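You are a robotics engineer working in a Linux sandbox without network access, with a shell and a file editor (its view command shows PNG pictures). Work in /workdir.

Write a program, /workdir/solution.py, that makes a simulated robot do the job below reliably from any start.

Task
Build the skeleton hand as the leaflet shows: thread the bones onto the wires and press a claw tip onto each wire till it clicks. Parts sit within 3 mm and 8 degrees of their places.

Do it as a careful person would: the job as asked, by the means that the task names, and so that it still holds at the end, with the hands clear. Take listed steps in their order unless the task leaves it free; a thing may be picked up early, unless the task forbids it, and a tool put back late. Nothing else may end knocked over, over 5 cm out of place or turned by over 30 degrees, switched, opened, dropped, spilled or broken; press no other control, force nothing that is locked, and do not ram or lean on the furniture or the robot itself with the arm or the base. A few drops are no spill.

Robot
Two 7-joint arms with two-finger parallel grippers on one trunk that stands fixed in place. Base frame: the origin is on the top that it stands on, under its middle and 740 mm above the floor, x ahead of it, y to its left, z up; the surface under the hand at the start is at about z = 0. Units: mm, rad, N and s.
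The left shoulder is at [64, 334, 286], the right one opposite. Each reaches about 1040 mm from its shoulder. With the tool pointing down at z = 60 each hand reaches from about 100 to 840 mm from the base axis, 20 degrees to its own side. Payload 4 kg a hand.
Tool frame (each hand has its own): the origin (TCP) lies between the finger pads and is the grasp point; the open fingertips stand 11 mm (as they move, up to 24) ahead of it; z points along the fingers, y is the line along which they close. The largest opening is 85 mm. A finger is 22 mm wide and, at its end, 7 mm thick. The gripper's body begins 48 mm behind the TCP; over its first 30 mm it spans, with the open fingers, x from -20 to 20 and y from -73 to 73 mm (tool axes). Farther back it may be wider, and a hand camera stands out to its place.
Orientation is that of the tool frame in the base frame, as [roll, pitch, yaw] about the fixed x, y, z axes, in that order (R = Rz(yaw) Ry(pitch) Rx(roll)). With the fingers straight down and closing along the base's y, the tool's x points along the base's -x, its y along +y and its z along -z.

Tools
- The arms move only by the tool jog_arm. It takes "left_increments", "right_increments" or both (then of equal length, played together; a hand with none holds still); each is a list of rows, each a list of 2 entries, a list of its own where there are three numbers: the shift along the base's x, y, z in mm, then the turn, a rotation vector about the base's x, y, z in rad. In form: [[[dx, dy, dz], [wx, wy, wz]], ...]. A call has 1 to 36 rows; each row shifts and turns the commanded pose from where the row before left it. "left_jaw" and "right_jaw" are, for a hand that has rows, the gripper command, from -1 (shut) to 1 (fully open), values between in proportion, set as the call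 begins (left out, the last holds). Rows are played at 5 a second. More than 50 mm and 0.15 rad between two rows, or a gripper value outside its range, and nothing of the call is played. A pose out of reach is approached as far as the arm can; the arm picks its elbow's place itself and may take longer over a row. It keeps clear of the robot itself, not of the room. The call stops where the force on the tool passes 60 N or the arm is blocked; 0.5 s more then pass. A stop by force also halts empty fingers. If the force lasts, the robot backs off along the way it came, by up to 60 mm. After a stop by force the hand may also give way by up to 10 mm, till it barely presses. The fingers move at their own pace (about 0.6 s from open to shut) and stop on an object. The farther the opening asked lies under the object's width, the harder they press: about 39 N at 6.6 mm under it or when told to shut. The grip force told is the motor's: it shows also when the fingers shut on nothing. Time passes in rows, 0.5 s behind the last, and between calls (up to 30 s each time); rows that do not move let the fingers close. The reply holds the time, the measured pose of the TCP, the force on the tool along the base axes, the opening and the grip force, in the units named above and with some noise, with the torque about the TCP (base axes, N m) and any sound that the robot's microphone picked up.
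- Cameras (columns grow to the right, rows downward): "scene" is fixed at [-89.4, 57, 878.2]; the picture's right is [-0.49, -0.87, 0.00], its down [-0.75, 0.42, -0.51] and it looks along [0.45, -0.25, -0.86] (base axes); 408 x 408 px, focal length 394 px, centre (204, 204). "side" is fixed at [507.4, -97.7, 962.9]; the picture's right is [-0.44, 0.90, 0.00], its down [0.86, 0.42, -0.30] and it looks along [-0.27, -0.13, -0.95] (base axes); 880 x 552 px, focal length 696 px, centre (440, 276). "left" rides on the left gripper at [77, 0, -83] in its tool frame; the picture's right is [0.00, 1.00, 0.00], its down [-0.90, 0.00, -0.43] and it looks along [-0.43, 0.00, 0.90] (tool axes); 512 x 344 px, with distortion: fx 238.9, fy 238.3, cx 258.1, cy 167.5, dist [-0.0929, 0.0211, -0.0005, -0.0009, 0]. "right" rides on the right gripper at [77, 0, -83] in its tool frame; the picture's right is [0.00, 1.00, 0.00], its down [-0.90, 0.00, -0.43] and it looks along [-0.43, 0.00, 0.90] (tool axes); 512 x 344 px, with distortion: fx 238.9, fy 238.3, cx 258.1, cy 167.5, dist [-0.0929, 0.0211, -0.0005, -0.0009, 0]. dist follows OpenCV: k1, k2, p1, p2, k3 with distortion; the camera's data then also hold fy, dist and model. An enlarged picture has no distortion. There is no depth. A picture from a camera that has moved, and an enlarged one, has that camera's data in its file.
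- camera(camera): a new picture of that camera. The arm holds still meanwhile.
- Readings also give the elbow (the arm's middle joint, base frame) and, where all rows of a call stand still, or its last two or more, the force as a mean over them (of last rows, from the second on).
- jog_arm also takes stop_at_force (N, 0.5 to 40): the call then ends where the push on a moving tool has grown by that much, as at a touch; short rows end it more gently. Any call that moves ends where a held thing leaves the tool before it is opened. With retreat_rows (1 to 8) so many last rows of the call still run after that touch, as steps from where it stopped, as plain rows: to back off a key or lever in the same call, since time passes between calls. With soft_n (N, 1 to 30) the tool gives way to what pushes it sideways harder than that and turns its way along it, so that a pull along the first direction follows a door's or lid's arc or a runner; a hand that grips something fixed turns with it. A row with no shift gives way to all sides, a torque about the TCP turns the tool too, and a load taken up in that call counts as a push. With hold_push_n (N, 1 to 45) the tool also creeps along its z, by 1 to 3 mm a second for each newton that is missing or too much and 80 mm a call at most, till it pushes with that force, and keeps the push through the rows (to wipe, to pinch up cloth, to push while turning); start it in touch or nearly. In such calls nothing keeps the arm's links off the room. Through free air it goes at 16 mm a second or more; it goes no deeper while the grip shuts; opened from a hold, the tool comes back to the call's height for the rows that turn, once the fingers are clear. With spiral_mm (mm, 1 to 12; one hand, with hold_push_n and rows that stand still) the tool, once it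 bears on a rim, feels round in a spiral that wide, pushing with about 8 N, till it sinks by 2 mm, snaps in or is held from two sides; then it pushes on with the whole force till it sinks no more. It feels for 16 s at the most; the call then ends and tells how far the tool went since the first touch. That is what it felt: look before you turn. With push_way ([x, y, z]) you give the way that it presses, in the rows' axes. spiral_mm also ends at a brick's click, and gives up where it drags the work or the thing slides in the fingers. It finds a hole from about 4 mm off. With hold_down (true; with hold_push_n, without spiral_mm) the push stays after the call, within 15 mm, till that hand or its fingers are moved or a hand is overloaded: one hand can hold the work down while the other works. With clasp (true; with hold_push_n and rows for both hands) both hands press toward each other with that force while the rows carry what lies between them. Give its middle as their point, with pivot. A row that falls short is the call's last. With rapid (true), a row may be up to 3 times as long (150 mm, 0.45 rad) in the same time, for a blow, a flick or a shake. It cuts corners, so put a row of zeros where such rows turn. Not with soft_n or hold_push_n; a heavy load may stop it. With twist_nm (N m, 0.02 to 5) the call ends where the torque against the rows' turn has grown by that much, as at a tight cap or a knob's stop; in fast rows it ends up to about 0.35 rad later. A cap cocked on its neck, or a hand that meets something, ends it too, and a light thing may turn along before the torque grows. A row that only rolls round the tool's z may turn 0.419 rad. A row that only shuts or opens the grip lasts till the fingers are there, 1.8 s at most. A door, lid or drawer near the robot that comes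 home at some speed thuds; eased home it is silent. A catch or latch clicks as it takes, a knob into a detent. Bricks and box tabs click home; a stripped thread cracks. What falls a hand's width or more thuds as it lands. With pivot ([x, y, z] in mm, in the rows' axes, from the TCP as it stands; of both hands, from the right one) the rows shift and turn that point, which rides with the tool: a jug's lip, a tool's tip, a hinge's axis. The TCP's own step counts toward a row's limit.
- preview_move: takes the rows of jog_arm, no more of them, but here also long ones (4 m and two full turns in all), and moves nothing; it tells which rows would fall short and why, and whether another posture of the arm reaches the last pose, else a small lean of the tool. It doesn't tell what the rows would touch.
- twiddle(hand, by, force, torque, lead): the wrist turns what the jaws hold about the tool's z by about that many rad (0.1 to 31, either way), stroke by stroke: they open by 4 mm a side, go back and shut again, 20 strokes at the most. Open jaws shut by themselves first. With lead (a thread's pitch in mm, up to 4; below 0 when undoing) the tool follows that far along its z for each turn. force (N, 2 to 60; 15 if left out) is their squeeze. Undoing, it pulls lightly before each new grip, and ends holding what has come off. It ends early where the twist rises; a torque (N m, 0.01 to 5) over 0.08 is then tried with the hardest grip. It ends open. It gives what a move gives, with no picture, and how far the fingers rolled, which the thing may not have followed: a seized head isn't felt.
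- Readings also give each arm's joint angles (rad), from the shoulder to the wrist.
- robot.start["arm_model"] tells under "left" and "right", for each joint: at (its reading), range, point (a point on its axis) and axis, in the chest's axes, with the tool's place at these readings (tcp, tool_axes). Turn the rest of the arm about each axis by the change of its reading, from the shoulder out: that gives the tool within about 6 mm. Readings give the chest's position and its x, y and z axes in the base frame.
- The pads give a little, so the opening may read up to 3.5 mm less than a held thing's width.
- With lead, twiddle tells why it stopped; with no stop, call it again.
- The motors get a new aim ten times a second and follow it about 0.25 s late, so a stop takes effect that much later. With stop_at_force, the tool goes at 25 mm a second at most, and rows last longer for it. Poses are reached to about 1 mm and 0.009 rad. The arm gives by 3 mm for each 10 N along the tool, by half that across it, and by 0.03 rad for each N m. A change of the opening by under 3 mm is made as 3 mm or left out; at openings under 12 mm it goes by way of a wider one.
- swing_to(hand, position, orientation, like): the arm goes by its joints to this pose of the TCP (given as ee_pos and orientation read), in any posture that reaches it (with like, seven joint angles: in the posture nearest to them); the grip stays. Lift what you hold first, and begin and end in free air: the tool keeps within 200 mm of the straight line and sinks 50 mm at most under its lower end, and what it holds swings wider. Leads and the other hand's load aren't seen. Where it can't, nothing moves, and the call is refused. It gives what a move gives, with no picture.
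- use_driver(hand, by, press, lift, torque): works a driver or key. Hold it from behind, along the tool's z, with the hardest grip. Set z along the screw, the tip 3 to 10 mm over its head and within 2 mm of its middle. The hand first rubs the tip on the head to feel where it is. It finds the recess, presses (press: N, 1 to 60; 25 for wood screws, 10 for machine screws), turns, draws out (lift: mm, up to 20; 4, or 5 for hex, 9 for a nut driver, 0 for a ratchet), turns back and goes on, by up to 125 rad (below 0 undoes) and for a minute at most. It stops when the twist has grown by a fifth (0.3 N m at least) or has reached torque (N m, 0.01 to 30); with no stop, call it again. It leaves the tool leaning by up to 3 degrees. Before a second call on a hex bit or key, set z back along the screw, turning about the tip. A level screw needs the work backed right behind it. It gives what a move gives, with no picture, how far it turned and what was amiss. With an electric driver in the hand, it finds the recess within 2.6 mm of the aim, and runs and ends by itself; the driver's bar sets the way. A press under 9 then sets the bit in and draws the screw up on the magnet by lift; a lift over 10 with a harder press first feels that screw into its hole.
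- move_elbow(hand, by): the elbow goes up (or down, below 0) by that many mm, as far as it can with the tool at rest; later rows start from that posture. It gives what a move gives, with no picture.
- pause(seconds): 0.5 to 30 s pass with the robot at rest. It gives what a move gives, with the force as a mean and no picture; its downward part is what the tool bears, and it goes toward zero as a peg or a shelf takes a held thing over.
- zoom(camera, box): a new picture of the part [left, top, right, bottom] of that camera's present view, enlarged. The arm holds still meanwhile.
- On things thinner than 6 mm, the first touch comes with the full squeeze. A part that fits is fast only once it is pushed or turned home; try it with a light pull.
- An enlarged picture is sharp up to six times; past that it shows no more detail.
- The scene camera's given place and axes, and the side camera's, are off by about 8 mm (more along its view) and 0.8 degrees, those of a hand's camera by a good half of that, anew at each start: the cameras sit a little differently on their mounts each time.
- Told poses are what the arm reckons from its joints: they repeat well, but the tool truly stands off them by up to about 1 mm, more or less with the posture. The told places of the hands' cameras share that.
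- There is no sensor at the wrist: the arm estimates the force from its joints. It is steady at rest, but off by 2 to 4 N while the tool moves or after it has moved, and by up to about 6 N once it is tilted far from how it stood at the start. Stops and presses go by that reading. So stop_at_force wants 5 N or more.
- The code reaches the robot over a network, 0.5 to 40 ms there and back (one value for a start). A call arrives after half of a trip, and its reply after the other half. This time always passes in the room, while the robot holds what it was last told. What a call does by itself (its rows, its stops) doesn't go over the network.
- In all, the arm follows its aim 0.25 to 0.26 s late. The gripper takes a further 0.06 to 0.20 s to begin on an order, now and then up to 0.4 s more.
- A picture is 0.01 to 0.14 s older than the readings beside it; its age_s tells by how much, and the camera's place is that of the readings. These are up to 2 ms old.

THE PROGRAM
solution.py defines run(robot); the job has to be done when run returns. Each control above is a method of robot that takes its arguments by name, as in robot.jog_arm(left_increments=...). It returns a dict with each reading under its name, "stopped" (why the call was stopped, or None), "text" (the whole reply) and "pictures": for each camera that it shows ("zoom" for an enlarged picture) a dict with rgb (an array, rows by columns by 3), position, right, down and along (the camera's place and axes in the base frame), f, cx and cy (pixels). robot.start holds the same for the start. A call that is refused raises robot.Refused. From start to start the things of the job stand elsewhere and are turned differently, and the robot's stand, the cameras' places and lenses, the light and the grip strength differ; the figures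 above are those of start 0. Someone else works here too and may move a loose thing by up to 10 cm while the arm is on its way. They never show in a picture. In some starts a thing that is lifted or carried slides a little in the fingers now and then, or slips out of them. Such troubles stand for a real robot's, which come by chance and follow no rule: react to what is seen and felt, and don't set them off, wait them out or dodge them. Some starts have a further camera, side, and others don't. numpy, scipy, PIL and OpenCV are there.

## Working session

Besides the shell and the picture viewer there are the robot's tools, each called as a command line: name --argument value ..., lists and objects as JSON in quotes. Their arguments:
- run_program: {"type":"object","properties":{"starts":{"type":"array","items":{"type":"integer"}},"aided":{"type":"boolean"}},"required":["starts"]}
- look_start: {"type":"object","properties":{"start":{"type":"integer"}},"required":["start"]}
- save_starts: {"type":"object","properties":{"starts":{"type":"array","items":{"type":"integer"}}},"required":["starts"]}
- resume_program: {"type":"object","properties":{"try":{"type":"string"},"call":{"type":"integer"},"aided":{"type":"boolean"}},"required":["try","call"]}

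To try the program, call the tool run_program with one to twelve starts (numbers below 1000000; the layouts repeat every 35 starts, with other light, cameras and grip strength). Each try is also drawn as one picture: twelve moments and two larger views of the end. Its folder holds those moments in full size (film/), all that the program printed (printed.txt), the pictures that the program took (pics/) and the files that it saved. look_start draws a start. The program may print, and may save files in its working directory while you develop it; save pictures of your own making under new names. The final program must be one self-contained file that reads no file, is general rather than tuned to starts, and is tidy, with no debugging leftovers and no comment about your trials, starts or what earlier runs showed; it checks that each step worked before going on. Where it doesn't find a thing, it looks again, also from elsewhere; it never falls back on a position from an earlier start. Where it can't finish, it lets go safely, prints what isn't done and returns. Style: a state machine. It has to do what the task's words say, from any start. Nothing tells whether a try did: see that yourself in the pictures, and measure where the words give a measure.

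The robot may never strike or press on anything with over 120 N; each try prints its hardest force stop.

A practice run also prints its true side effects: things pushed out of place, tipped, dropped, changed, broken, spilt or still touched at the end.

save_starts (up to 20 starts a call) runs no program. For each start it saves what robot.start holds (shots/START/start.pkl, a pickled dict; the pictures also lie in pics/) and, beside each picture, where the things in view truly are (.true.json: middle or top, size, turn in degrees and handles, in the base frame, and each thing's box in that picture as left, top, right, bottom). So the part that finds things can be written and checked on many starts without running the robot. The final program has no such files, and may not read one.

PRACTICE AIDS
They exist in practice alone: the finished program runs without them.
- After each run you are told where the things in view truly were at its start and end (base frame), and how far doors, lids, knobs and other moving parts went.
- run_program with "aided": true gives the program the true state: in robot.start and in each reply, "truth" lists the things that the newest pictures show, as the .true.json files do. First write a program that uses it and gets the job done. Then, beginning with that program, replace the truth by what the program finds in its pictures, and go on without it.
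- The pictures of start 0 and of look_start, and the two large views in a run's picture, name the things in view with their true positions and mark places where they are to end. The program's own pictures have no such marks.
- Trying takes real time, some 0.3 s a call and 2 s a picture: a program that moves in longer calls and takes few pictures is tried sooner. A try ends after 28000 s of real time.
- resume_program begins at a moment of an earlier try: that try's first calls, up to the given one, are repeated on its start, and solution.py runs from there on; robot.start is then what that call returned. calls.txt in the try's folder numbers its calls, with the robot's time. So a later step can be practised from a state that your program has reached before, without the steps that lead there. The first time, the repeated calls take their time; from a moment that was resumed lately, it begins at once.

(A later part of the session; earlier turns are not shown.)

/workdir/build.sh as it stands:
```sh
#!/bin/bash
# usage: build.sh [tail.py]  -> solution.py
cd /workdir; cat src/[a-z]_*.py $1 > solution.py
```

```bash
cd /workdir; cat dev/t_scene.py; rm -f /tmp/bench[0-9]*.pkl; (./py dev/t_scene.py 0 1 2 7 8 9 > /tmp/s1.txt 2>&1 &  ./py dev/t_scene.py 10 12 21 25 27 29 > /tmp/s2.txt 2>&1; wait); cat /tmp/s1.txt /tmp/s2.txt | cut -c1-200
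```

```text
from dev.data import *
m=load()
ims=[]
for s in map(int,sys.argv[1:]):
    st,eyes,groups,fing,pts=survey(m,s); G=groups['right']+groups['left']; V=[v for g in G for v in g]; T=truth(s); ts=[time.time()]
    walls=m.find_walls(G); lf=m.find_leaflets(pts); ts.append(time.time())
    votes=m.Votes(V,walls,lf); ts.append(time.time())
    palm=m.find_palm(votes,V,[()]*5); ts.append(time.time())
    parts=m.find_parts(votes,V,palm,{k:9 for k in m.KINDS}); ts.append(time.time())
    b,c=m.find_clutter(G,parts+[palm],lf); ts.append(time.time())
    tp=[t for t in T if t['name']=='bony palm'][0]
    print(s,walls,'palm',(palm.place-(tp['centre'][:2]+[0])).round(1),round(np.degrees(palm.yaw)-tp['yaw'],1),len(parts),np.diff(ts).round(1))
    e=compare(m,parts,T); print('   err',e.mean(0).round(2),e.max(0).round(2),np.sort([p.score for p in parts])[:4].round(2))
    H=np.max([lf,b,c],0)
    for p in parts+[palm]: m.heights_of(p,H)
    ims.append(mapim(m,H,walls))
mont(ims,'v/a.png',2,1)
0 (np.float64(695.0), np.float64(-780.0)) palm [ 0.  -0.9 -0.2] 0.4 14 [ 0.5  5.5  1.1 14.5  2.5]
    BAD claw tip [ 497. -487.    7.] 106 -> claw tip [0.4 3.7 3.9] 105 0.86
   err [1.89 1.56 0.87] [5.39 3.24 0.89] [0.84 0.86 0.86 0.87]
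1 (np.float64(830.0), np.float64(-780.0)) palm [ 0.2 -1.3  0.8] 0.1 14 [ 0.4  6.4  1.1 10.2  2.4]
    BAD claw tip [ 269. -342.   12.] 79 -> claw tip [-0.  -0.7  1.3] 94 0.89
   err [1.15 2.79 0.89] [ 2.2  14.7   0.91] [0.88 0.89 0.89 0.89]
2 (np.float64(690.0), np.float64(-780.0)) palm [-1.2 -0.2  1.1] 0.4 14 [ 0.5  5.4  1.2 11.7  2.4]
    BAD short finger bone [ 455. -478.   14.] 0 -> short bone [-2.   0.6  2.8] 6 0.87
    BAD claw tip [ 367. -332.    7.] 106 -> claw tip [-1.6  0.2  4.8] 90 0.87
   err [2.43 3.03 0.88] [ 5.08 15.87  0.91] [0.87 0.87 0.87 0.87]
7 (np.float64(695.0), np.float64(-780.0)) palm [ 0.6 -0.3  0.2] 0.1 14 [ 0.4  5.3  1.2 13.2  2.3]
   err [1.37 1.39 0.9 ] [2.82 2.75 0.91] [0.89 0.89 0.9  0.9 ]
8 (np.float64(745.0), np.float64(-730.0)) palm [1.2 1.6 0.8] 0.7 14 [0.5 5.7 1.4 9.5 2.4]
    BAD long finger bone [ 385. -347.   21.] 0 -> long bone [-0.   3.3  4.3] 3 0.89
   err [1.53 1.95 0.89] [5.4  6.16 0.91] [0.87 0.88 0.88 0.89]
9 (np.float64(645.0), np.float64(-630.0)) palm [-0.5 -1.1 -0.2] -0.2 14 [0.5 4.5 1.3 9.6 2.4]
   err [1.35 2.33 0.9 ] [2.31 4.77 0.91] [0.86 0.89 0.89 0.89]
10 (np.float64(745.0), np.float64(-480.0)) palm [-0.3 -0.9  1.4] -0.3 14 [ 0.5  4.7  1.1 10.6  2.5]
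   err [1.66 1.81 0.88] [2.86 4.81 0.89] [0.84 0.86 0.87 0.87]
12 (np.float64(745.0), np.float64(-735.0)) palm [-0.9 -0.7  0.6] 0.1 14 [0.4 5.7 1.5 9.6 2.5]
   err [1.79 2.1  0.89] [2.58 5.22 0.91] [0.87 0.88 0.89 0.89]
21 (np.float64(645.0), np.float64(-630.0)) palm [-1.1 -0.1  0. ] 0.6 14 [0.3 4.3 1.3 9.2 2.4]
   err [1.69 1.9  0.88] [3.09 5.15 0.9 ] [0.85 0.86 0.87 0.87]
25 (np.float64(740.0), np.float64(-730.0)) palm [-0.6 -0.7  0.1] 0.2 14 [0.4 5.3 1.1 8.8 2.4]
   err [1.27 1.57 0.89] [2.09 2.78 0.91] [0.88 0.89 0.89 0.89]
27 (np.float64(740.0), np.float64(-430.0)) palm [-0.3  0.9 -1.1] 0.4 14 [ 0.3  4.4  1.1 10.1  2.5]
   err [2.11 1.64 0.88] [2.78 4.09 0.89] [0.85 0.86 0.87 0.87]
29 (np.float64(745.0), np.float64(-725.0)) palm [-0.2  0.1 -0.1] 0.1 14 [0.4 5.6 1.1 8.9 2.6]
   err [1.26 1.52 0.89] [1.56 2.81 0.9 ] [0.87 0.88 0.88 0.88]
```

```bash
cd /workdir; cat dev/opt.json; ./build.sh dev/t_log.py; ./py -c "import ast;ast.parse(open('solution.py').read())"
```

```text
{"claws":1}
```

run_program --starts '[3,4,5,6,8]'

```text
start 3: the program ran to its end; ended at 664 s after 433 calls; force stops 0; side effects: none; picture: runs/020_start3/film.png
truly, at the start (base frame, mm): bony palm middle [297.0, -95.0, 87.0], turned -90.0 degrees; long finger bone middle [381.0, -58.0, 21.0], turned 137.0 degrees; long finger bone middle [416.0, -382.0, 21.0], turned -21.0 degrees; long finger bone middle [349.0, 149.0, 33.0], turned 153.0 degrees; long finger bone middle [454.0, -58.0, 21.0], turned 111.0 degrees; long finger bone middle [463.0, -284.0, 13.0], turned -88.0 degrees; short finger bone middle [234.0, 118.0, 14.0], turned -7.0 degrees; short finger bone middle [348.0, -222.0, 14.0], turned -17.0 degrees; short finger bone middle [433.0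, -2.0, 14.0], turned -10.0 degrees; short finger bone middle [199.0, -77.0, 14.0], turned 170.0 degrees; claw tip middle [202.0, -163.0, 7.0], turned 48.0 degrees; claw tip middle [361.0, -392.0, 7.0], turned 146.0 degrees; claw tip middle [212.0, -6.0, 7.0], turned -61.0 degrees; claw tip middle [222.0, -337.0, 7.0], turned 164.0 degrees; claw tip middle [236.0, -250.0, 7.0], turned -31.0 degrees; leaflet middle [581.0, -100.0, 133.0], turned -90.0 degrees
truly, at the end (base frame, mm): bony palm middle [297.0, -95.0, 87.0], turned -90.0 degrees; long finger bone middle [381.0, -58.0, 21.0], turned 137.0 degrees; long finger bone middle [416.0, -382.0, 21.0], turned -21.0 degrees; long finger bone middle [349.0, 149.0, 33.0], turned 153.0 degrees; long finger bone middle [454.0, -58.0, 21.0], turned 111.0 degrees; long finger bone middle [463.0, -284.0, 13.0], turned -88.0 degrees; short finger bone middle [234.0, 118.0, 14.0], turned -7.0 degrees; short finger bone middle [348.0, -222.0, 14.0], turned -17.0 degrees; short finger bone middle [433.0, -2.0, 14.0], turned -10.0 degrees; short finger bone middle [199.0, -77.0, 14.0], turned 170.0 degrees; claw tip middle [298.0, -163.0, 165.0], turned 135.0 degrees; claw tip middle [361.0, -392.0, 7.0], turned 146.0 degrees; claw tip middle [297.0, -24.0, 119.0], turned -158.0 degrees; claw tip middle [297.0, -62.0, 175.0], turned -19.0 degrees; claw tip middle [298.0, -132.0, 181.0], turned -112.0 degrees
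Not done: the claw tip of the ring finger.
Not done: the claw tip of the middle finger.

start 4: the program ran to its end; ended at 965 s after 689 calls; force stops 0; side effects: none; picture: runs/020_start4/film.png
truly, at the start (base frame, mm): bony palm middle [220.0, -27.0, 87.0], turned -84.0 degrees; long finger bone middle [423.0, 213.0, 21.0], turned -18.0 degrees; long finger bone middle [362.0, -109.0, 21.0], turned 35.0 degrees; long finger bone middle [342.0, -168.0, 21.0], turned 170.0 degrees; long finger bone middle [358.0, -367.0, 21.0], turned 97.0 degrees; long finger bone middle [257.0, -332.0, 21.0], turned 39.0 degrees; short finger bone middle [129.0, 88.0, 14.0], turned 81.0 degrees; short finger bone middle [367.0, -47.0, 14.0], turned 49.0 degrees; short finger bone middle [404.0, 101.0, 14.0], turned 59.0 degrees; short finger bone middle [313.0, -335.0, 14.0], turned -84.0 degrees; claw tip middle [148.0, 186.0, 7.0], turned 62.0 degrees; claw tip middle [394.0, -331.0, 7.0], turned -65.0 degrees; claw tip middle [370.0, 248.0, 7.0], turned 158.0 degrees; claw tip middle [187.0, -348.0, 7.0], turned -139.0 degrees; claw tip middle [157.0, -243.0, 7.0], turned 178.0 degrees; leaflet middle [531.0, -50.0, 133.0], turned -90.0 degrees
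truly, at the end (base frame, mm): bony palm middle [219.0, -27.0, 87.0], turned -84.0 degrees; long finger bone middle [423.0, 213.0, 21.0], turned -18.0 degrees; long finger bone middle [362.0, -109.0, 21.0], turned 35.0 degrees; long finger bone middle [342.0, -168.0, 21.0], turned 170.0 degrees; long finger bone middle [358.0, -367.0, 21.0], turned 97.0 degrees; long finger bone middle [257.0, -332.0, 21.0], turned 39.0 degrees; short finger bone middle [129.0, 88.0, 14.0], turned 81.0 degrees; short finger bone middle [367.0, -47.0, 14.0], turned 49.0 degrees; short finger bone middle [404.0, 101.0, 14.0], turned 59.0 degrees; short finger bone middle [313.0, -335.0, 14.0], turned -84.0 degrees; claw tip middle [222.0, -63.0, 176.0], turned -154.0 degrees; claw tip middle [219.0, -27.0, 181.0], turned 156.0 degrees; claw tip middle [226.0, -95.0, 164.0], turned -154.0 degrees; claw tip middle [216.0, 5.0, 175.0], turned -155.0 degrees; claw tip middle [212.0, 43.0, 119.0], turned 24.0 degrees
press: stopped in row 1 (right hand): the held thing left the tool; the commanded pose is now the measured one
set_down: stopped in row 3 (right hand): the held thing left the tool; the commanded pose is now the measured one
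set_down: stopped in row 6 (right hand): the held thing left the tool; the commanded pose is now the measured one
The hand is built.

start 5: the program ran to its end; ended at 676 s after 488 calls; force stops 0; side effects: none; picture: runs/020_start5/film.png
truly, at the start (base frame, mm): bony palm middle [296.0, -158.0, 87.0], turned 91.0 degrees; long finger bone middle [548.0, 134.0, 21.0], turned -48.0 degrees; long finger bone middle [281.0, -370.0, 21.0], turned 105.0 degrees; long finger bone middle [161.0, 95.0, 21.0], turned -146.0 degrees; long finger bone middle [442.0, -211.0, 21.0], turned -95.0 degrees; long finger bone middle [343.0, -405.0, 21.0], turned -32.0 degrees; short finger bone middle [235.0, 103.0, 14.0], turned 102.0 degrees; short finger bone middle [472.0, -85.0, 14.0], turned -112.0 degrees; short finger bone middle [402.0, -19.0, 14.0], turned 74.0 degrees; short finger bone middle [479.0, -427.0, 14.0], turned 35.0 degrees; claw tip middle [504.0, -152.0, 7.0], turned -18.0 degrees; claw tip middle [425.0, -119.0, 7.0], turned -62.0 degrees; claw tip middle [466.0, 136.0, 7.0], turned -179.0 degrees; claw tip middle [419.0, -258.0, 7.0], turned 121.0 degrees; claw tip middle [470.0, -262.0, 7.0], turned -101.0 degrees; pin cap middle [410.0, 168.0, 7.0], turned -98.0 degrees
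truly, at the end (base frame, mm): bony palm middle [295.0, -158.0, 87.0], turned 91.0 degrees; long finger bone middle [548.0, 134.0, 21.0], turned -48.0 degrees; long finger bone middle [281.0, -370.0, 21.0], turned 105.0 degrees; long finger bone middle [161.0, 95.0, 21.0], turned -146.0 degrees; long finger bone middle [442.0, -211.0, 21.0], turned -95.0 degrees; long finger bone middle [343.0, -405.0, 21.0], turned -32.0 degrees; short finger bone middle [235.0, 103.0, 14.0], turned 102.0 degrees; short finger bone middle [472.0, -85.0, 14.0], turned -112.0 degrees; short finger bone middle [402.0, -19.0, 14.0], turned 74.0 degrees; short finger bone middle [479.0, -427.0, 14.0], turned 35.0 degrees; claw tip middle [296.0, -191.0, 175.0], turned 22.0 degrees; claw tip middle [297.0, -229.0, 118.0], turned -70.0 degrees; claw tip middle [295.0, -157.0, 181.0], turned 90.0 degrees; claw tip middle [295.0, -90.0, 165.0], turned 56.0 degrees; claw tip middle [295.0, -123.0, 176.0], turned -28.0 degrees
The hand is built.

start 6: the program ran to its end; ended at 656 s after 479 calls; force stops 0; side effects: none; picture: runs/020_start6/film.png
truly, at the start (base frame, mm): bony palm middle [361.0, -114.0, 87.0], turned 88.0 degrees; long finger bone middle [505.0, -33.0, 21.0], turned -174.0 degrees; long finger bone middle [227.0, -168.0, 21.0], turned -38.0 degrees; long finger bone middle [522.0, 151.0, 21.0], turned 59.0 degrees; long finger bone middle [259.0, -412.0, 21.0], turned -69.0 degrees; long finger bone middle [451.0, -232.0, 21.0], turned -139.0 degrees; short finger bone middle [473.0, -120.0, 14.0], turned -169.0 degrees; short finger bone middle [499.0, -227.0, 14.0], turned -52.0 degrees; short finger bone middle [474.0, 51.0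, 26.0], turned 123.0 degrees; short finger bone middle [410.0, -409.0, 14.0], turned 59.0 degrees; claw tip middle [244.0, -232.0, 7.0], turned 6.0 degrees; claw tip middle [322.0, -316.0, 19.0], turned -53.0 degrees; claw tip middle [233.0, -51.0, 7.0], turned 50.0 degrees; claw tip middle [325.0, -420.0, 7.0], turned -102.0 degrees; claw tip middle [221.0, -104.0, 7.0], turned 163.0 degrees; drying board middle [307.0, -325.0, 10.0], turned -88.0 degrees
truly, at the end (base frame, mm): bony palm middle [361.0, -114.0, 87.0], turned 88.0 degrees; long finger bone middle [505.0, -33.0, 21.0], turned -174.0 degrees; long finger bone middle [227.0, -168.0, 21.0], turned -38.0 degrees; long finger bone middle [522.0, 151.0, 21.0], turned 59.0 degrees; long finger bone middle [259.0, -412.0, 21.0], turned -69.0 degrees; long finger bone middle [451.0, -232.0, 21.0], turned -139.0 degrees; short finger bone middle [473.0, -120.0, 14.0], turned -169.0 degrees; short finger bone middle [499.0, -227.0, 14.0], turned -52.0 degrees; short finger bone middle [474.0, 51.0, 26.0], turned 123.0 degrees; short finger bone middle [410.0, -409.0, 14.0], turned 59.0 degrees; claw tip middle [360.0, -147.0, 175.0], turned -174.0 degrees; claw tip middle [363.0, -80.0, 176.0], turned -159.0 degrees; claw tip middle [364.0, -46.0, 164.0], turned 80.0 degrees; claw tip middle [361.0, -112.0, 181.0], turned 71.0 degrees; claw tip middle [358.0, -185.0, 118.0], turned -46.0 degrees
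The hand is built.

start 8: the program ran to its end; ended at 817 s after 557 calls; force stops 0; side effects: none; picture: runs/020_start8/film.png
truly, at the start (base frame, mm): bony palm middle [227.0, -178.0, 87.0], turned 35.0 degrees; long finger bone middle [446.0, -15.0, 21.0], turned -154.0 degrees; long finger bone middle [459.0, -399.0, 10.0], turned 59.0 degrees; long finger bone middle [153.0, 14.0, 10.0], turned -66.0 degrees; long finger bone middle [260.0, -368.0, 33.0], turned -99.0 degrees; long finger bone middle [385.0, -347.0, 21.0], turned 170.0 degrees; short finger bone middle [461.0, 140.0, 14.0], turned 116.0 degrees; short finger bone middle [414.0, -438.0, 14.0], turned -140.0 degrees; short finger bone middle [150.0, 108.0, 10.0], turned 98.0 degrees; short finger bone middle [474.0, -226.0, 14.0], turned -123.0 degrees; claw tip middle [470.0, -184.0, 7.0], turned -3.0 degrees; claw tip middle [419.0, -71.0, 7.0], turned -122.0 degrees; claw tip middle [467.0, -58.0, 7.0], turned 118.0 degrees; claw tip middle [394.0, -248.0, 7.0], turned -145.0 degrees; claw tip middle [317.0, -36.0, 7.0], turned 156.0 degrees; pin cap middle [419.0, 162.0, 7.0], turned -90.0 degrees
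truly, at the end (base frame, mm): bony palm middle [227.0, -178.0, 87.0], turned 36.0 degrees; long finger bone middle [446.0, -15.0, 21.0], turned -154.0 degrees; long finger bone middle [459.0, -399.0, 10.0], turned 59.0 degrees; long finger bone middle [153.0, 14.0, 10.0], turned -66.0 degrees; long finger bone middle [260.0, -368.0, 33.0], turned -99.0 degrees; long finger bone middle [385.0, -347.0, 21.0], turned 170.0 degrees; short finger bone middle [461.0, 140.0, 14.0], turned 116.0 degrees; short finger bone middle [414.0, -438.0, 14.0], turned -140.0 degrees; short finger bone middle [150.0, 108.0, 10.0], turned 98.0 degrees; short finger bone middle [474.0, -226.0, 14.0], turned -123.0 degrees; claw tip middle [255.0, -157.0, 176.0], turned 50.0 degrees; claw tip middle [200.0, -197.0, 175.0], turned 42.0 degrees; claw tip middle [228.0, -177.0, 181.0], turned 50.0 degrees; claw tip middle [282.0, -138.0, 164.0], turned 48.0 degrees; claw tip middle [169.0, -219.0, 118.0], turned -95.0 degrees
The hand is built.
```

```bash
cd /workdir; ls; ls src dev runs | head -80; wc -l src/*.py; cat dev/opt.json; cat build.sh
```

```text
build.sh
c0.npy
dev
mont.py
pics
py
runs
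shots
solution.py
src
start0
summ.py
t.py
v
dev:
__pycache__
ba.py
data.py
ed.py
kin.py
lib.py
mm.py
mock.py
opt.json
plan_all.py
t_fing.py
t_log.py
t_mount.py
t_mount2.py
t_scene.py
t_survey.py
util.py
why.py

runs:
003_start0
004_start0
005_start8
006_start0
007_start0
008_start0
009_start0
010_start0
011_start0
012_start0
016_start0
016_start1
016_start10
016_start12
016_start2
016_start21
016_start25
016_start27
016_start29
016_start7
016_start8
016_start9
017_start0
017_start8
018_start0
018_start8
019_start2
020_start3
020_start4
020_start5
020_start6
020_start8

src:
a_geometry.py
b_room.py
c_driver.py
d_pictures.py
e_shapes.py
f_scene.py
g_plans.py
h_job.py
  184 src/a_geometry.py
   72 src/b_room.py
  172 src/c_driver.py
  185 src/d_pictures.py
  202 src/e_shapes.py
  276 src/f_scene.py
  228 src/g_plans.py
  469 src/h_job.py
 1788 total
{"claws":1}
#!/bin/bash
# usage: build.sh [tail.py]  -> solution.py
cd /workdir; cat src/[a-z]_*.py $1 > solution.py
```

```bash
cd /workdir; cat src/h_job.py
```

```text
# ------------------------------------------------------------------ the job

SURVEY_POSES = ((350, -260, 350, 1.9, 0.2), (300, -80, 370, 1.9, 0.5), (330, -80, 350, 3.1, -0.05),
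                (410, -200, 360, 3.1, 0.35), (360, -240, 350, -2.0, 0.1), (330, -40, 360, -1.2, 0.3),
                (340, -150, 380, -0.3, 0.0), (380, -230, 370, -0.9, 0.45))
STEPS = [(kind, wire) for kind in KINDS for wire in np.argsort(KNUCKLE_TOPS).tolist() if kind in LEAFLET_STACKS[wire]]
GRIPPER_THROAT = 48.0
SEARCH_RADIUS = 135.0
TOUCH = 7.0
MOST_TROUBLES, MOST_SURVEYS, MOST_SEARCHES, MOST_FAILURES = 40, 12, 40, 7


class Builder:
    """The state machine. Each state is a method that gives the next state, or None at the end."""

    def __init__(self, robot):
        self.robot, self.driver = robot, Driver(robot)
        self.eyes = {hand: Eye(robot.start["pictures"][hand]) for hand in HANDS}
        self.bench = Bench(self.driver.arms)
        self.stacks = [()] * len(FINGERS)
        self.hand = HANDS[0]
        self.loads = dict.fromkeys(HANDS)
        self.part = self.grip = self.mounting = self.lost_at = None
        self.at_wire = False
        self.troubles = self.surveys = self.searches = self.fruitless = self.misses = self.presses = 0

    def run(self):
        state = self.rise
        while state:
            try:
                state = state()
            except (Trouble, self.robot.Refused) as trouble:
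                print(f"{state.__name__}: {trouble}")
                self.troubles += 1
                state = self.recover if self.troubles <= MOST_TROUBLES else self.finish if state != self.finish else None
        self.report()

    # -------------------------------------------------------------- helpers

    @property
    def steps_left(self):
        return [(kind, wire) for kind, wire in STEPS if kind not in self.stacks[wire]]

    @property
    def kind(self):
        return self.steps_left[0][0]

    @property
    def wire(self):
        return self.steps_left[0][1]

    @property
    def pose(self):
        return self.driver.pose(self.hand)

    @property
    def held(self):
        """The part in the working hand, reckoned from its tool."""
        return self.loads[self.hand]

    def room(self, heights=None):
        heights = self.bench.heights() if heights is None else heights
        return self.bench.room(self.hand, heights, self.driver.joints(HANDS[self.hand == HANDS[0]]))

    def travel(self, tcp, tool, opening=None, heights=None):
        load = self.held and self.held.skin()[::7]
        self.driver.travel(self.room(heights), tcp, tool, None if self.held else opening, load)

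    def park(self, heights=None):
        arm = self.driver.arms[self.hand]
        if not self.driver.is_at(self.hand, *(x[0] for x in arm.forward(PARKED * arm.signs)[:2]), 25):
            self.driver.go(self.room(heights), PARKED * arm.signs, load=self.held and self.held.skin()[::7])

    def take_turn(self, hand, heights=None):
        """Makes one hand the working one, with the other parked."""
        self.hand = HANDS[hand == HANDS[0]]
        self.park(heights)
        self.hand = hand

    def zoom(self, box):
        picture = self.robot.zoom(camera=self.hand, box=box)["pictures"]["zoom"]
        return View(self.eyes[self.hand], picture, *self.pose, self.driver.opening(self.hand))

    def look(self, point, width):
        return self.zoom(self.eyes[self.hand].box(*self.pose, point, width))

    def look_round(self, target, aside, above, width, count=2, opening=CLEAR_OPENING, posture=None, but=None):
        views, posture = [], self.driver.joints(self.hand) if posture is None else posture
        for tcp, tool in self.bench.viewpoints(self.hand, target, aside, above, count, opening, posture, but):
            self.travel(tcp, tool, opening)
            views.append(self.look(target, width))
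        return views

    def holds(self, kind):
        return abs(self.driver.opening(self.hand) - 2 * kind.radius + 0.7) < 2.3

    def refit_held(self, view, play):
        """Finds the held part anew in a view."""
        part = self.held.carried(view.tcp, view.tool).fit([view], np.array(play), (3, 2, 1.2, 0.8, 0.8), frame=view.tool)
        self.loads[self.hand] = part.seen_from(view.tcp, view.tool)

    def release(self):
        self.loads[self.hand] = None
        self.driver.jaws(self.hand, CLEAR_OPENING)

    def lower(self, tcp, tool):
        """Goes down to a pose, exactly and with care; tells whether nothing was in the way."""
        if not self.driver.line(self.hand, tcp + 4 * UP, tool, step=5, stop_at_force=TOUCH):
            self.driver.settle(self.hand, tcp + 4 * UP, tool)
            self.driver.line(self.hand, tcp, tool, step=2.5, stop_at_force=TOUCH)
        return self.pose[0][2] < tcp[2] + 2.5

    # -------------------------------------------------------------- looking the bench over

    def rise(self):
        for hand in HANDS:
            x, y, z = self.driver.pose(hand)[0]
            self.driver.line(hand, np.array([min(x, 420), y, max(z, 360)]))
        return self.survey

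    def survey_views(self):
        """Pictures from several poses of the working hand; other poses after each fruitless survey."""
        side, groups = 1 if self.hand == "right" else -1, []
        shift = 90 * heading(2.4 * self.fruitless - 4) * bool(self.fruitless)
        width, height = self.eyes[self.hand].size.tolist()
        for x, y, z, yaw, tilt in SURVEY_POSES:
            tcp = np.array([x, side * y + 30 * (1 - side), z]) + shift * (0.5, side, 0)
            tool = tool_axes(side * yaw + 0.5 * self.fruitless, tilt)
            if self.room(self.bench.blind_heights()).ease(tcp, tool, 20)[0] > 0:
                self.travel(tcp, tool, 20, self.bench.blind_heights())
                groups.append([self.zoom([left, top, left + width // 2, top + height // 2])
                               for top in (0, height // 2) for left in (0, width // 2)])
        return groups

    def finger_views(self):
        views = []
        for opening in (60, 20):
            self.driver.jaws(self.hand, opening)
            views.append(self.look(self.pose[0], 68))
        return views

    def take_stock(self, found, kept=()):
        """Enters newly found parts, with the failures of those that were known at their places."""
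        for part in found:
            part.failures = max([old.failures for old in self.bench.parts if np.linalg.norm(old.place - part.place) < 45
                                 and old.kind is part.kind and old not in kept] + [0])
        self.bench.parts = list(kept) + found

    def survey(self):
        """Looks over the whole bench with both hands."""
        bench, groups, clouds, worker = self.bench, [], [], self.hand
        self.surveys += 1
        if self.surveys > MOST_SURVEYS or self.fruitless > 4:
            return self.finish
        for hand in sorted(HANDS, key=lambda hand: (hand == worker) == bool(self.loads[worker])):
            self.take_turn(hand, bench.blind_heights())
            views = self.survey_views()
            groups += views
            if bench.leaflets is None:
                clouds.append(calibrate(self.eyes[hand], views, self.finger_views()))
        if clouds:
            bench.walls, bench.leaflets = find_walls(groups), find_leaflets(np.vstack(clouds))
        views = [view for group in groups for view in group]
        votes = Votes(views, (20, bench.walls[1] + 22), (bench.walls[0] - 22, 600), bench.leaflets)
        palm = find_palm(votes, views, self.stacks)
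        if palm is None:
            self.fruitless += 1
            return self.survey
        parts = find_parts(votes, views, palm, [])
        bench.palm = palm
        bench.boards, bench.clutter = find_clutter(groups, parts + [palm], bench.leaflets)
        self.take_stock(parts)
        for part in parts:
            part.adopt(bench.rested(part))
        return self.check if self.at_wire else self.choose

    def search(self):
        """Looks over the surroundings of a place where a part has gone missing."""
        bench, middle, self.lost_at = self.bench, self.lost_at * (1, 1, 0), None
        self.searches += 1
        if self.searches > MOST_SEARCHES:
            return self.finish
        views = self.look_round(middle, 110, 335, 2.4 * SEARCH_RADIUS, 4, 20, but=bench.palm)
        low, high = middle[:2] - SEARCH_RADIUS - 25, middle[:2] + SEARCH_RADIUS + 25
        votes = Votes(views, np.maximum(low, (20, bench.walls[1] + 22)), np.minimum(high, (bench.walls[0] - 22, 600)), bench.leaflets)
        kept = [part for part in bench.parts if np.linalg.norm(part.place - middle) > SEARCH_RADIUS - 20]
        self.take_stock([bench.rested(part) for part in find_parts(votes, views, bench.palm, kept)], kept)
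        wanted = collections.Counter(kind for kind, _ in self.steps_left)
        return self.survey if wanted - collections.Counter(part.kind for part in bench.parts) else self.choose

    # -------------------------------------------------------------- taking a part

    def choose(self):
        """Picks the part, the hand and the grip for the next step."""
        if self.held:
            return self.carry
        if not self.steps_left:
            return self.finish
        bench = self.bench
        parts = [part for part in bench.parts if part.kind is self.kind and part.failures < MOST_FAILURES]
        parts.sort(key=lambda part: (int(part.failures), -part.failures, np.linalg.norm(part.place - bench.palm.place)))
        hands = sorted(HANDS, key=lambda hand: -max([m.merit for m in bench.mountings(hand, self.wire)] + [-9]) - 0.15 * (hand == self.hand))
        for clutter, purpose, part, turn_ in itertools.product((True, False), ("mount", "stand", "lay"), parts, (0, 1)):
            grip = bench.grip(hands[(turn_ + int(part.failures) // 2) % 2], part, purpose, self.wire, clutter=clutter)
            if grip:
                self.part, self.grip, self.lost_at = part, grip, part.place
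                self.take_turn(grip.hand)
                return self.inspect
        self.fruitless += 1
        return self.survey

    def inspect(self):
        """Looks at the chosen part from near by, and settles the grip."""
        part, bench = self.part, self.bench
        posture = self.driver.arms[self.hand].inverse(self.grip.tcp[None], self.grip.tool[None])[0][0]
        views = self.look_round(part.place, 55, 215, 85, 2, self.grip.opening, posture, part)
        others = bench.near(part.place, part)
        part.fit(views, np.array([6, 6, 3, 0.2, 0.2, 0.2]), (7, 5, 3, 2, 1.2, 0.8), others)
        rested = bench.rested(part).fit(views, np.array([3, 3, 0, 0, 0, 0.2]), (3, 2, 1.2, 0.8), others)
        if agreement(rested, views, others) > agreement(part, views, others) - 0.07:
            part.adopt(rested)
        scores = [score for score in (part.likeness(view, others) for view in views) if score is not None]
        if min(scores, default=0) < 0.7 - 0.04 * part.failures:
            part.failures += 0.5
            return self.search
        for clutter in (True, False):
            grip = bench.grip(self.hand, part, self.grip.purpose, self.wire, posture, clutter)
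            if grip:
                self.grip = grip
                return self.pick
        part.failures += 0.5
        return self.choose

    def pick(self):
        """Takes the chosen part, after a last look at it."""
        part, (hand, tcp, tool, opening, _), driver = self.part, self.grip, self.driver
        self.travel(tcp + HOVER * UP, tool, opening, self.bench.heights(clutter=False))
        others, before = self.bench.near(part.place, part), part.place
        view = self.look(part.place, 75)
        part.fit([view], np.array([1.3, 1.3, 0.5, 0.02, 0.02, 0.02]), (2.5, 1.5, 1, 0.8), others)
        likeness, shift = part.likeness(view, others), part.place - before
        if likeness is None or likeness > 0.55 - 0.05 * part.failures and np.linalg.norm(shift) < 4:
            driver.line(hand, tcp + shift + HOVER * UP, tool)
            if self.lower(tcp + shift, tool):
                driver.jaws(hand, 0)
                if self.holds(part.kind):
                    self.loads[hand] = part.seen_from(*self.pose)
                    self.held.place[1] = self.misses = 0
                    self.bench.parts.remove(part)
                    driver.lift(hand, HOVER, step=25)
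                    return self.carry
                driver.jaws(hand, opening)
            driver.line(hand, tcp + shift + HOVER * UP, step=25)
        part.failures += 1
        return self.choose

    def carry(self):
        """Decides where the held part goes."""
        tilt = righting_tilt(self.held.axes[:, 2])
        self.mounting = next((m for m in self.bench.mountings(self.hand, self.wire) if abs(m.tilt - tilt) < 0.18), None)
        return self.aim if self.mounting and self.misses < 4 else self.set_down

    def set_down(self):
        """Stands the held part on a free place, or lays it there handily."""
        purposes = ("lay", "stand", "leave") if self.grip.purpose == "lay" else ("stand", "lay", "leave")
        for again in (False, True):
            pose = next(filter(None, (self.bench.setting_down(self.hand, self.held, purpose, self.wire) for purpose in purposes)), None)
            if pose is None:
                raise Trouble("there is no free place for the part")
            if not self.driver.is_at(self.hand, pose[0] + HOVER * UP, pose[1], 8):
                self.travel(pose[0] + HOVER * UP, pose[1])
            if not again:
                self.refit_held(self.look(self.held.carried(*self.pose).place, 60), (1.5, 0.4, 1.5, 0.02, 0.08, 0.02))
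        if not self.lower(pose[0] - 0.3 * UP, pose[1]) and self.pose[0][2] > pose[0][2] + 6:
            self.driver.lift(self.hand, HOVER, step=25)
            return self.survey
        part = self.bench.rested(self.held.carried(*self.pose))
        part.failures = self.part.failures + 0.3
        self.bench.parts.append(part)
        self.release()
        self.driver.lift(self.hand, HOVER, step=25)
        return self.choose

    # -------------------------------------------------------------- putting a part on its wire

    def refit_palm(self, views):
        """Finds the palm anew in some views; tells whether it is there."""
        palm = Palm(self.bench.palm.place, self.bench.palm.yaw, self.stacks)
        palm.fit(views, np.array([6, 6, 1.5, 0.003, 0.003, 0.06]), (7, 4, 2, 1.2, 0.8, 0.8))
        scores = [score for score in (palm.likeness(view) for view in views) if score is not None]
        if min(scores, default=0) < 0.55:
            return False
        self.bench.palm = palm
        return True

    def look_ahead(self):
        """A view of the held part and of what lies ahead of it."""
        tcp, tool = self.pose
        return self.look(tcp + tool @ (0, 0, 32), 100)

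    def over_wire(self, height):
        """The pose that holds the part upright on the wire's line, its foot so high over the wire's tip."""
        lean = np.cross(self.mounting.tool @ self.held.axes[:, 2], UP)
        tool = turn(lean * ramp(np.linalg.norm(lean), 0.02, 0.05)) @ self.mounting.tool
        foot = self.held.place - self.held.kind.foot * self.held.axes[:, 2]
        return self.bench.palm.tip(self.wire) + height * UP - tool @ foot, tool

    def over_palm(self):
        return self.over_wire(self.bench.clear_height() + 14 - self.bench.palm.tip(self.wire)[2])

    def palm_stays(self, view):
        palm = Palm(self.bench.palm.place, self.bench.palm.yaw, self.stacks)
        before = palm.tip(self.wire)
        self.held.carried(view.tcp, view.tool).paint(view, view.free, (IVORY, DARK), 0)
        palm.fit([view], np.array([4, 4, 0.01, 0, 0, 0.04]), (4, 2, 1.2))
        return np.linalg.norm(palm.tip(self.wire) - before) < 2.5 and (palm.likeness(view) or 1) > 0.45

    def aim(self):
        """Finds the wire and the held part in the same pictures, and lines them up."""
        driver, views, (tcp, tool) = self.driver, [], self.over_palm()
        places = sorted((tcp + side * tool[:, 1] for side in self.mounting.sides), key=lambda p: np.linalg.norm(p - self.pose[0]))
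        self.travel(places[0], tool)
        for place in places:
            if views:
                driver.line(self.hand, place, tool)
            views.append(self.look_ahead())
            self.refit_held(views[-1], (2, 0.4, 1.5, 0.015, 0.04, 0.015))
        for view in views:
            self.held.carried(view.tcp, view.tool).paint(view, view.free, (IVORY, DARK), 0)
        if not self.refit_palm(views):
            return self.survey
        if abs(righting_tilt(self.held.axes[:, 2]) - self.mounting.tilt) > 0.22:
            return self.carry
        driver.line(self.hand, *self.over_palm())
        driver.line(self.hand, *self.over_wire(7), step=5, stop_at_force=TOUCH)
        view, before = self.look_ahead(), self.held.place
        self.refit_held(view, (1, 0.3, 1, 0.005, 0.02, 0.005))
        if np.linalg.norm(self.held.place - before) > 1.2 or not self.palm_stays(view):
            return self.back_off
        self.held.place = (self.held.place + before) / 2
        driver.settle(self.hand, *self.over_wire(5))
        self.at_wire, self.presses, driver.heard = True, 0, ""
        return self.push_on if self.kind is CLAW else self.thread

    def back_off(self):
        """Draws the held part up from the wire, for another try."""
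        self.misses += 1
        self.driver.lift(self.hand, self.over_palm()[0][2] - self.pose[0][2], step=15)
        self.at_wire = False
        return self.carry

    def depth_on_wire(self):
        return self.bench.palm.tip(self.wire)[2] - self.held.carried(*self.pose).bottom()

    def ease_off(self):
        if self.driver.push(self.hand) > 5:
            self.driver.lift(self.hand, 0.3 * self.driver.push(self.hand))

    def leave_wire(self):
        top = max(self.bench.palm.tip(self.wire)[2] + 30, self.bench.palm.seat(self.wire)[2] + self.kind.length + 15)
        self.release()
        self.driver.lift(self.hand, top + PAD_FRONT - self.pose[0][2], step=25)
        return self.check

    def thread(self):
        """Lowers the held bone over the wire, and lets go of it once it is well on."""
        driver, palm = self.driver, self.bench.palm
        deepest = min(palm.tip(self.wire)[2] - palm.seat(self.wire)[2] - 1.5, GRIPPER_THROAT - 5 + self.held.place[2] + self.kind.foot)
        tcp, tool = self.over_wire(0)
        depths = np.linspace(LEAST_DEPTH, deepest, 8)
        clear = self.room(self.bench.heights_round(self.wire)).ease(tcp - depths[:, None] * UP, tool, CLEAR_OPENING) > 0
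        if not driver.line(self.hand, *self.over_wire(-7), step=2, stop_at_force=TOUCH):
            driver.line(self.hand, *self.over_wire(-depths[clear].max(initial=LEAST_DEPTH)), step=5, stop_at_force=TOUCH + 3)
        self.ease_off()
        return self.leave_wire() if self.depth_on_wire() > 10 and self.palm_stays(self.look_ahead()) else self.back_off

    def push_on(self):
        """Sets the held claw tip on the wire and pushes it down."""
        driver = self.driver
        driver.line(self.hand, *self.over_wire(-CLAW_DEPTH - 2), step=1.3, stop_at_force=TOUCH)
        if self.depth_on_wire() < 1.5:
            return self.back_off
        driver.line(self.hand, *self.over_wire(-CLAW_DEPTH - 11), step=1.6, stop_at_force=20)
        self.ease_off()
        if driver.has_heard_click():
            return self.leave_wire()
        self.release()
        return self.press

    def press(self):
        """Presses a claw tip that has not clicked yet home, with the fingertips on its shoulders."""
        driver, tool = self.driver, self.mounting.tool
        self.presses += 1
        above = self.bench.palm.tip(self.wire) + (CLAW.foot + 10) * UP - PAD_FRONT * tool[:, 2]
        if np.linalg.norm((above - self.pose[0])[:2]) > 5:
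            self.travel(above + (self.bench.clear_height() + PAD_FRONT + 25 - above[2]) * UP, tool, CLEAR_OPENING)
        driver.line(self.hand, above, tool, step=5, stop_at_force=TOUCH)
        driver.settle(self.hand, above, tool)
        driver.jaws(self.hand, 14)
        driver.line(self.hand, above - (CLAW_DEPTH + 22) * UP, tool, step=1.6, stop_at_force=25 + 7.5 * min(self.presses, 2))
        self.ease_off()
        return self.leave_wire()

    def check(self):
        """Looks from the side whether the part is on its wire."""
        kind, wire, bench, stacks = self.kind, self.wire, self.bench, self.stacks
        bare = bench.palm
        bench.palm = bare.bearing(wire, kind)
        try:
            views = self.look_round(bare.seat(wire), 135, 165, 120, but=bench.palm)
        finally:
            bench.palm = bare
        self.stacks = bare.bearing(wire, kind).stacks
        found = self.refit_palm(views)
        part = Part(kind, bench.palm.seat(wire) - kind.head * UP, UP)
        bare = Palm(bench.palm.place, bench.palm.yaw, stacks)
        is_on = found and max(fills(part, bare, view) for view in views) > 0.55
        seat = part.place[2]
        proud = part.fit(views, np.array([1, 1, 5, 0.05, 0.05, 0]), (7, 4, 2, 1.2, 0.8), [bare]).place[2] - seat
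        if is_on and (kind is not CLAW or self.driver.has_heard_click() or proud < 1.5 and self.presses):
            self.at_wire, self.fruitless = False, 0
            return self.choose
        self.stacks, bench.palm = stacks, bare
        if is_on:
            return self.press if self.presses < 4 else self.finish
        self.at_wire, self.lost_at = not found, bare.seat(wire)
        return self.search if found else self.survey

    # -------------------------------------------------------------- trouble, and the end

    def recover(self):
        """Gets the hand clear, and finds out how things stand."""
        if self.held and not self.holds(self.held.kind):
            self.loads[self.hand], self.lost_at = None, self.pose[0]
        if self.pose[0][2] < 250:
            if not self.held:
                self.driver.jaws(self.hand, CLEAR_OPENING)
            self.driver.lift(self.hand, min(250 - self.pose[0][2], 130), step=25)
        if self.held:
            self.at_wire, self.misses = False, self.misses + 1
            return self.carry
        if self.at_wire:
            return self.check
        if self.part:
            self.part.failures += 1
        return self.survey if self.lost_at is None else self.search

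    def finish(self):
        """Lets go of what is held, and takes both hands clear."""
        pose = self.held and self.bench.setting_down(self.hand, self.held, "leave", self.wire)
        if pose:
            self.travel(pose[0] + HOVER * UP, pose[1])
            self.lower(*pose)
            self.release()
            self.driver.lift(self.hand, HOVER, step=25)
        self.take_turn(self.hand, self.bench.blind_heights())
        self.park(self.bench.blind_heights())

    def report(self):
        for kind, wire in self.steps_left:
            print(f"Not done: the {kind.name} of the {FINGERS[wire]}.")
        if not self.steps_left:
            print("The hand is built.")


def run(robot):
    Builder(robot).run()
```

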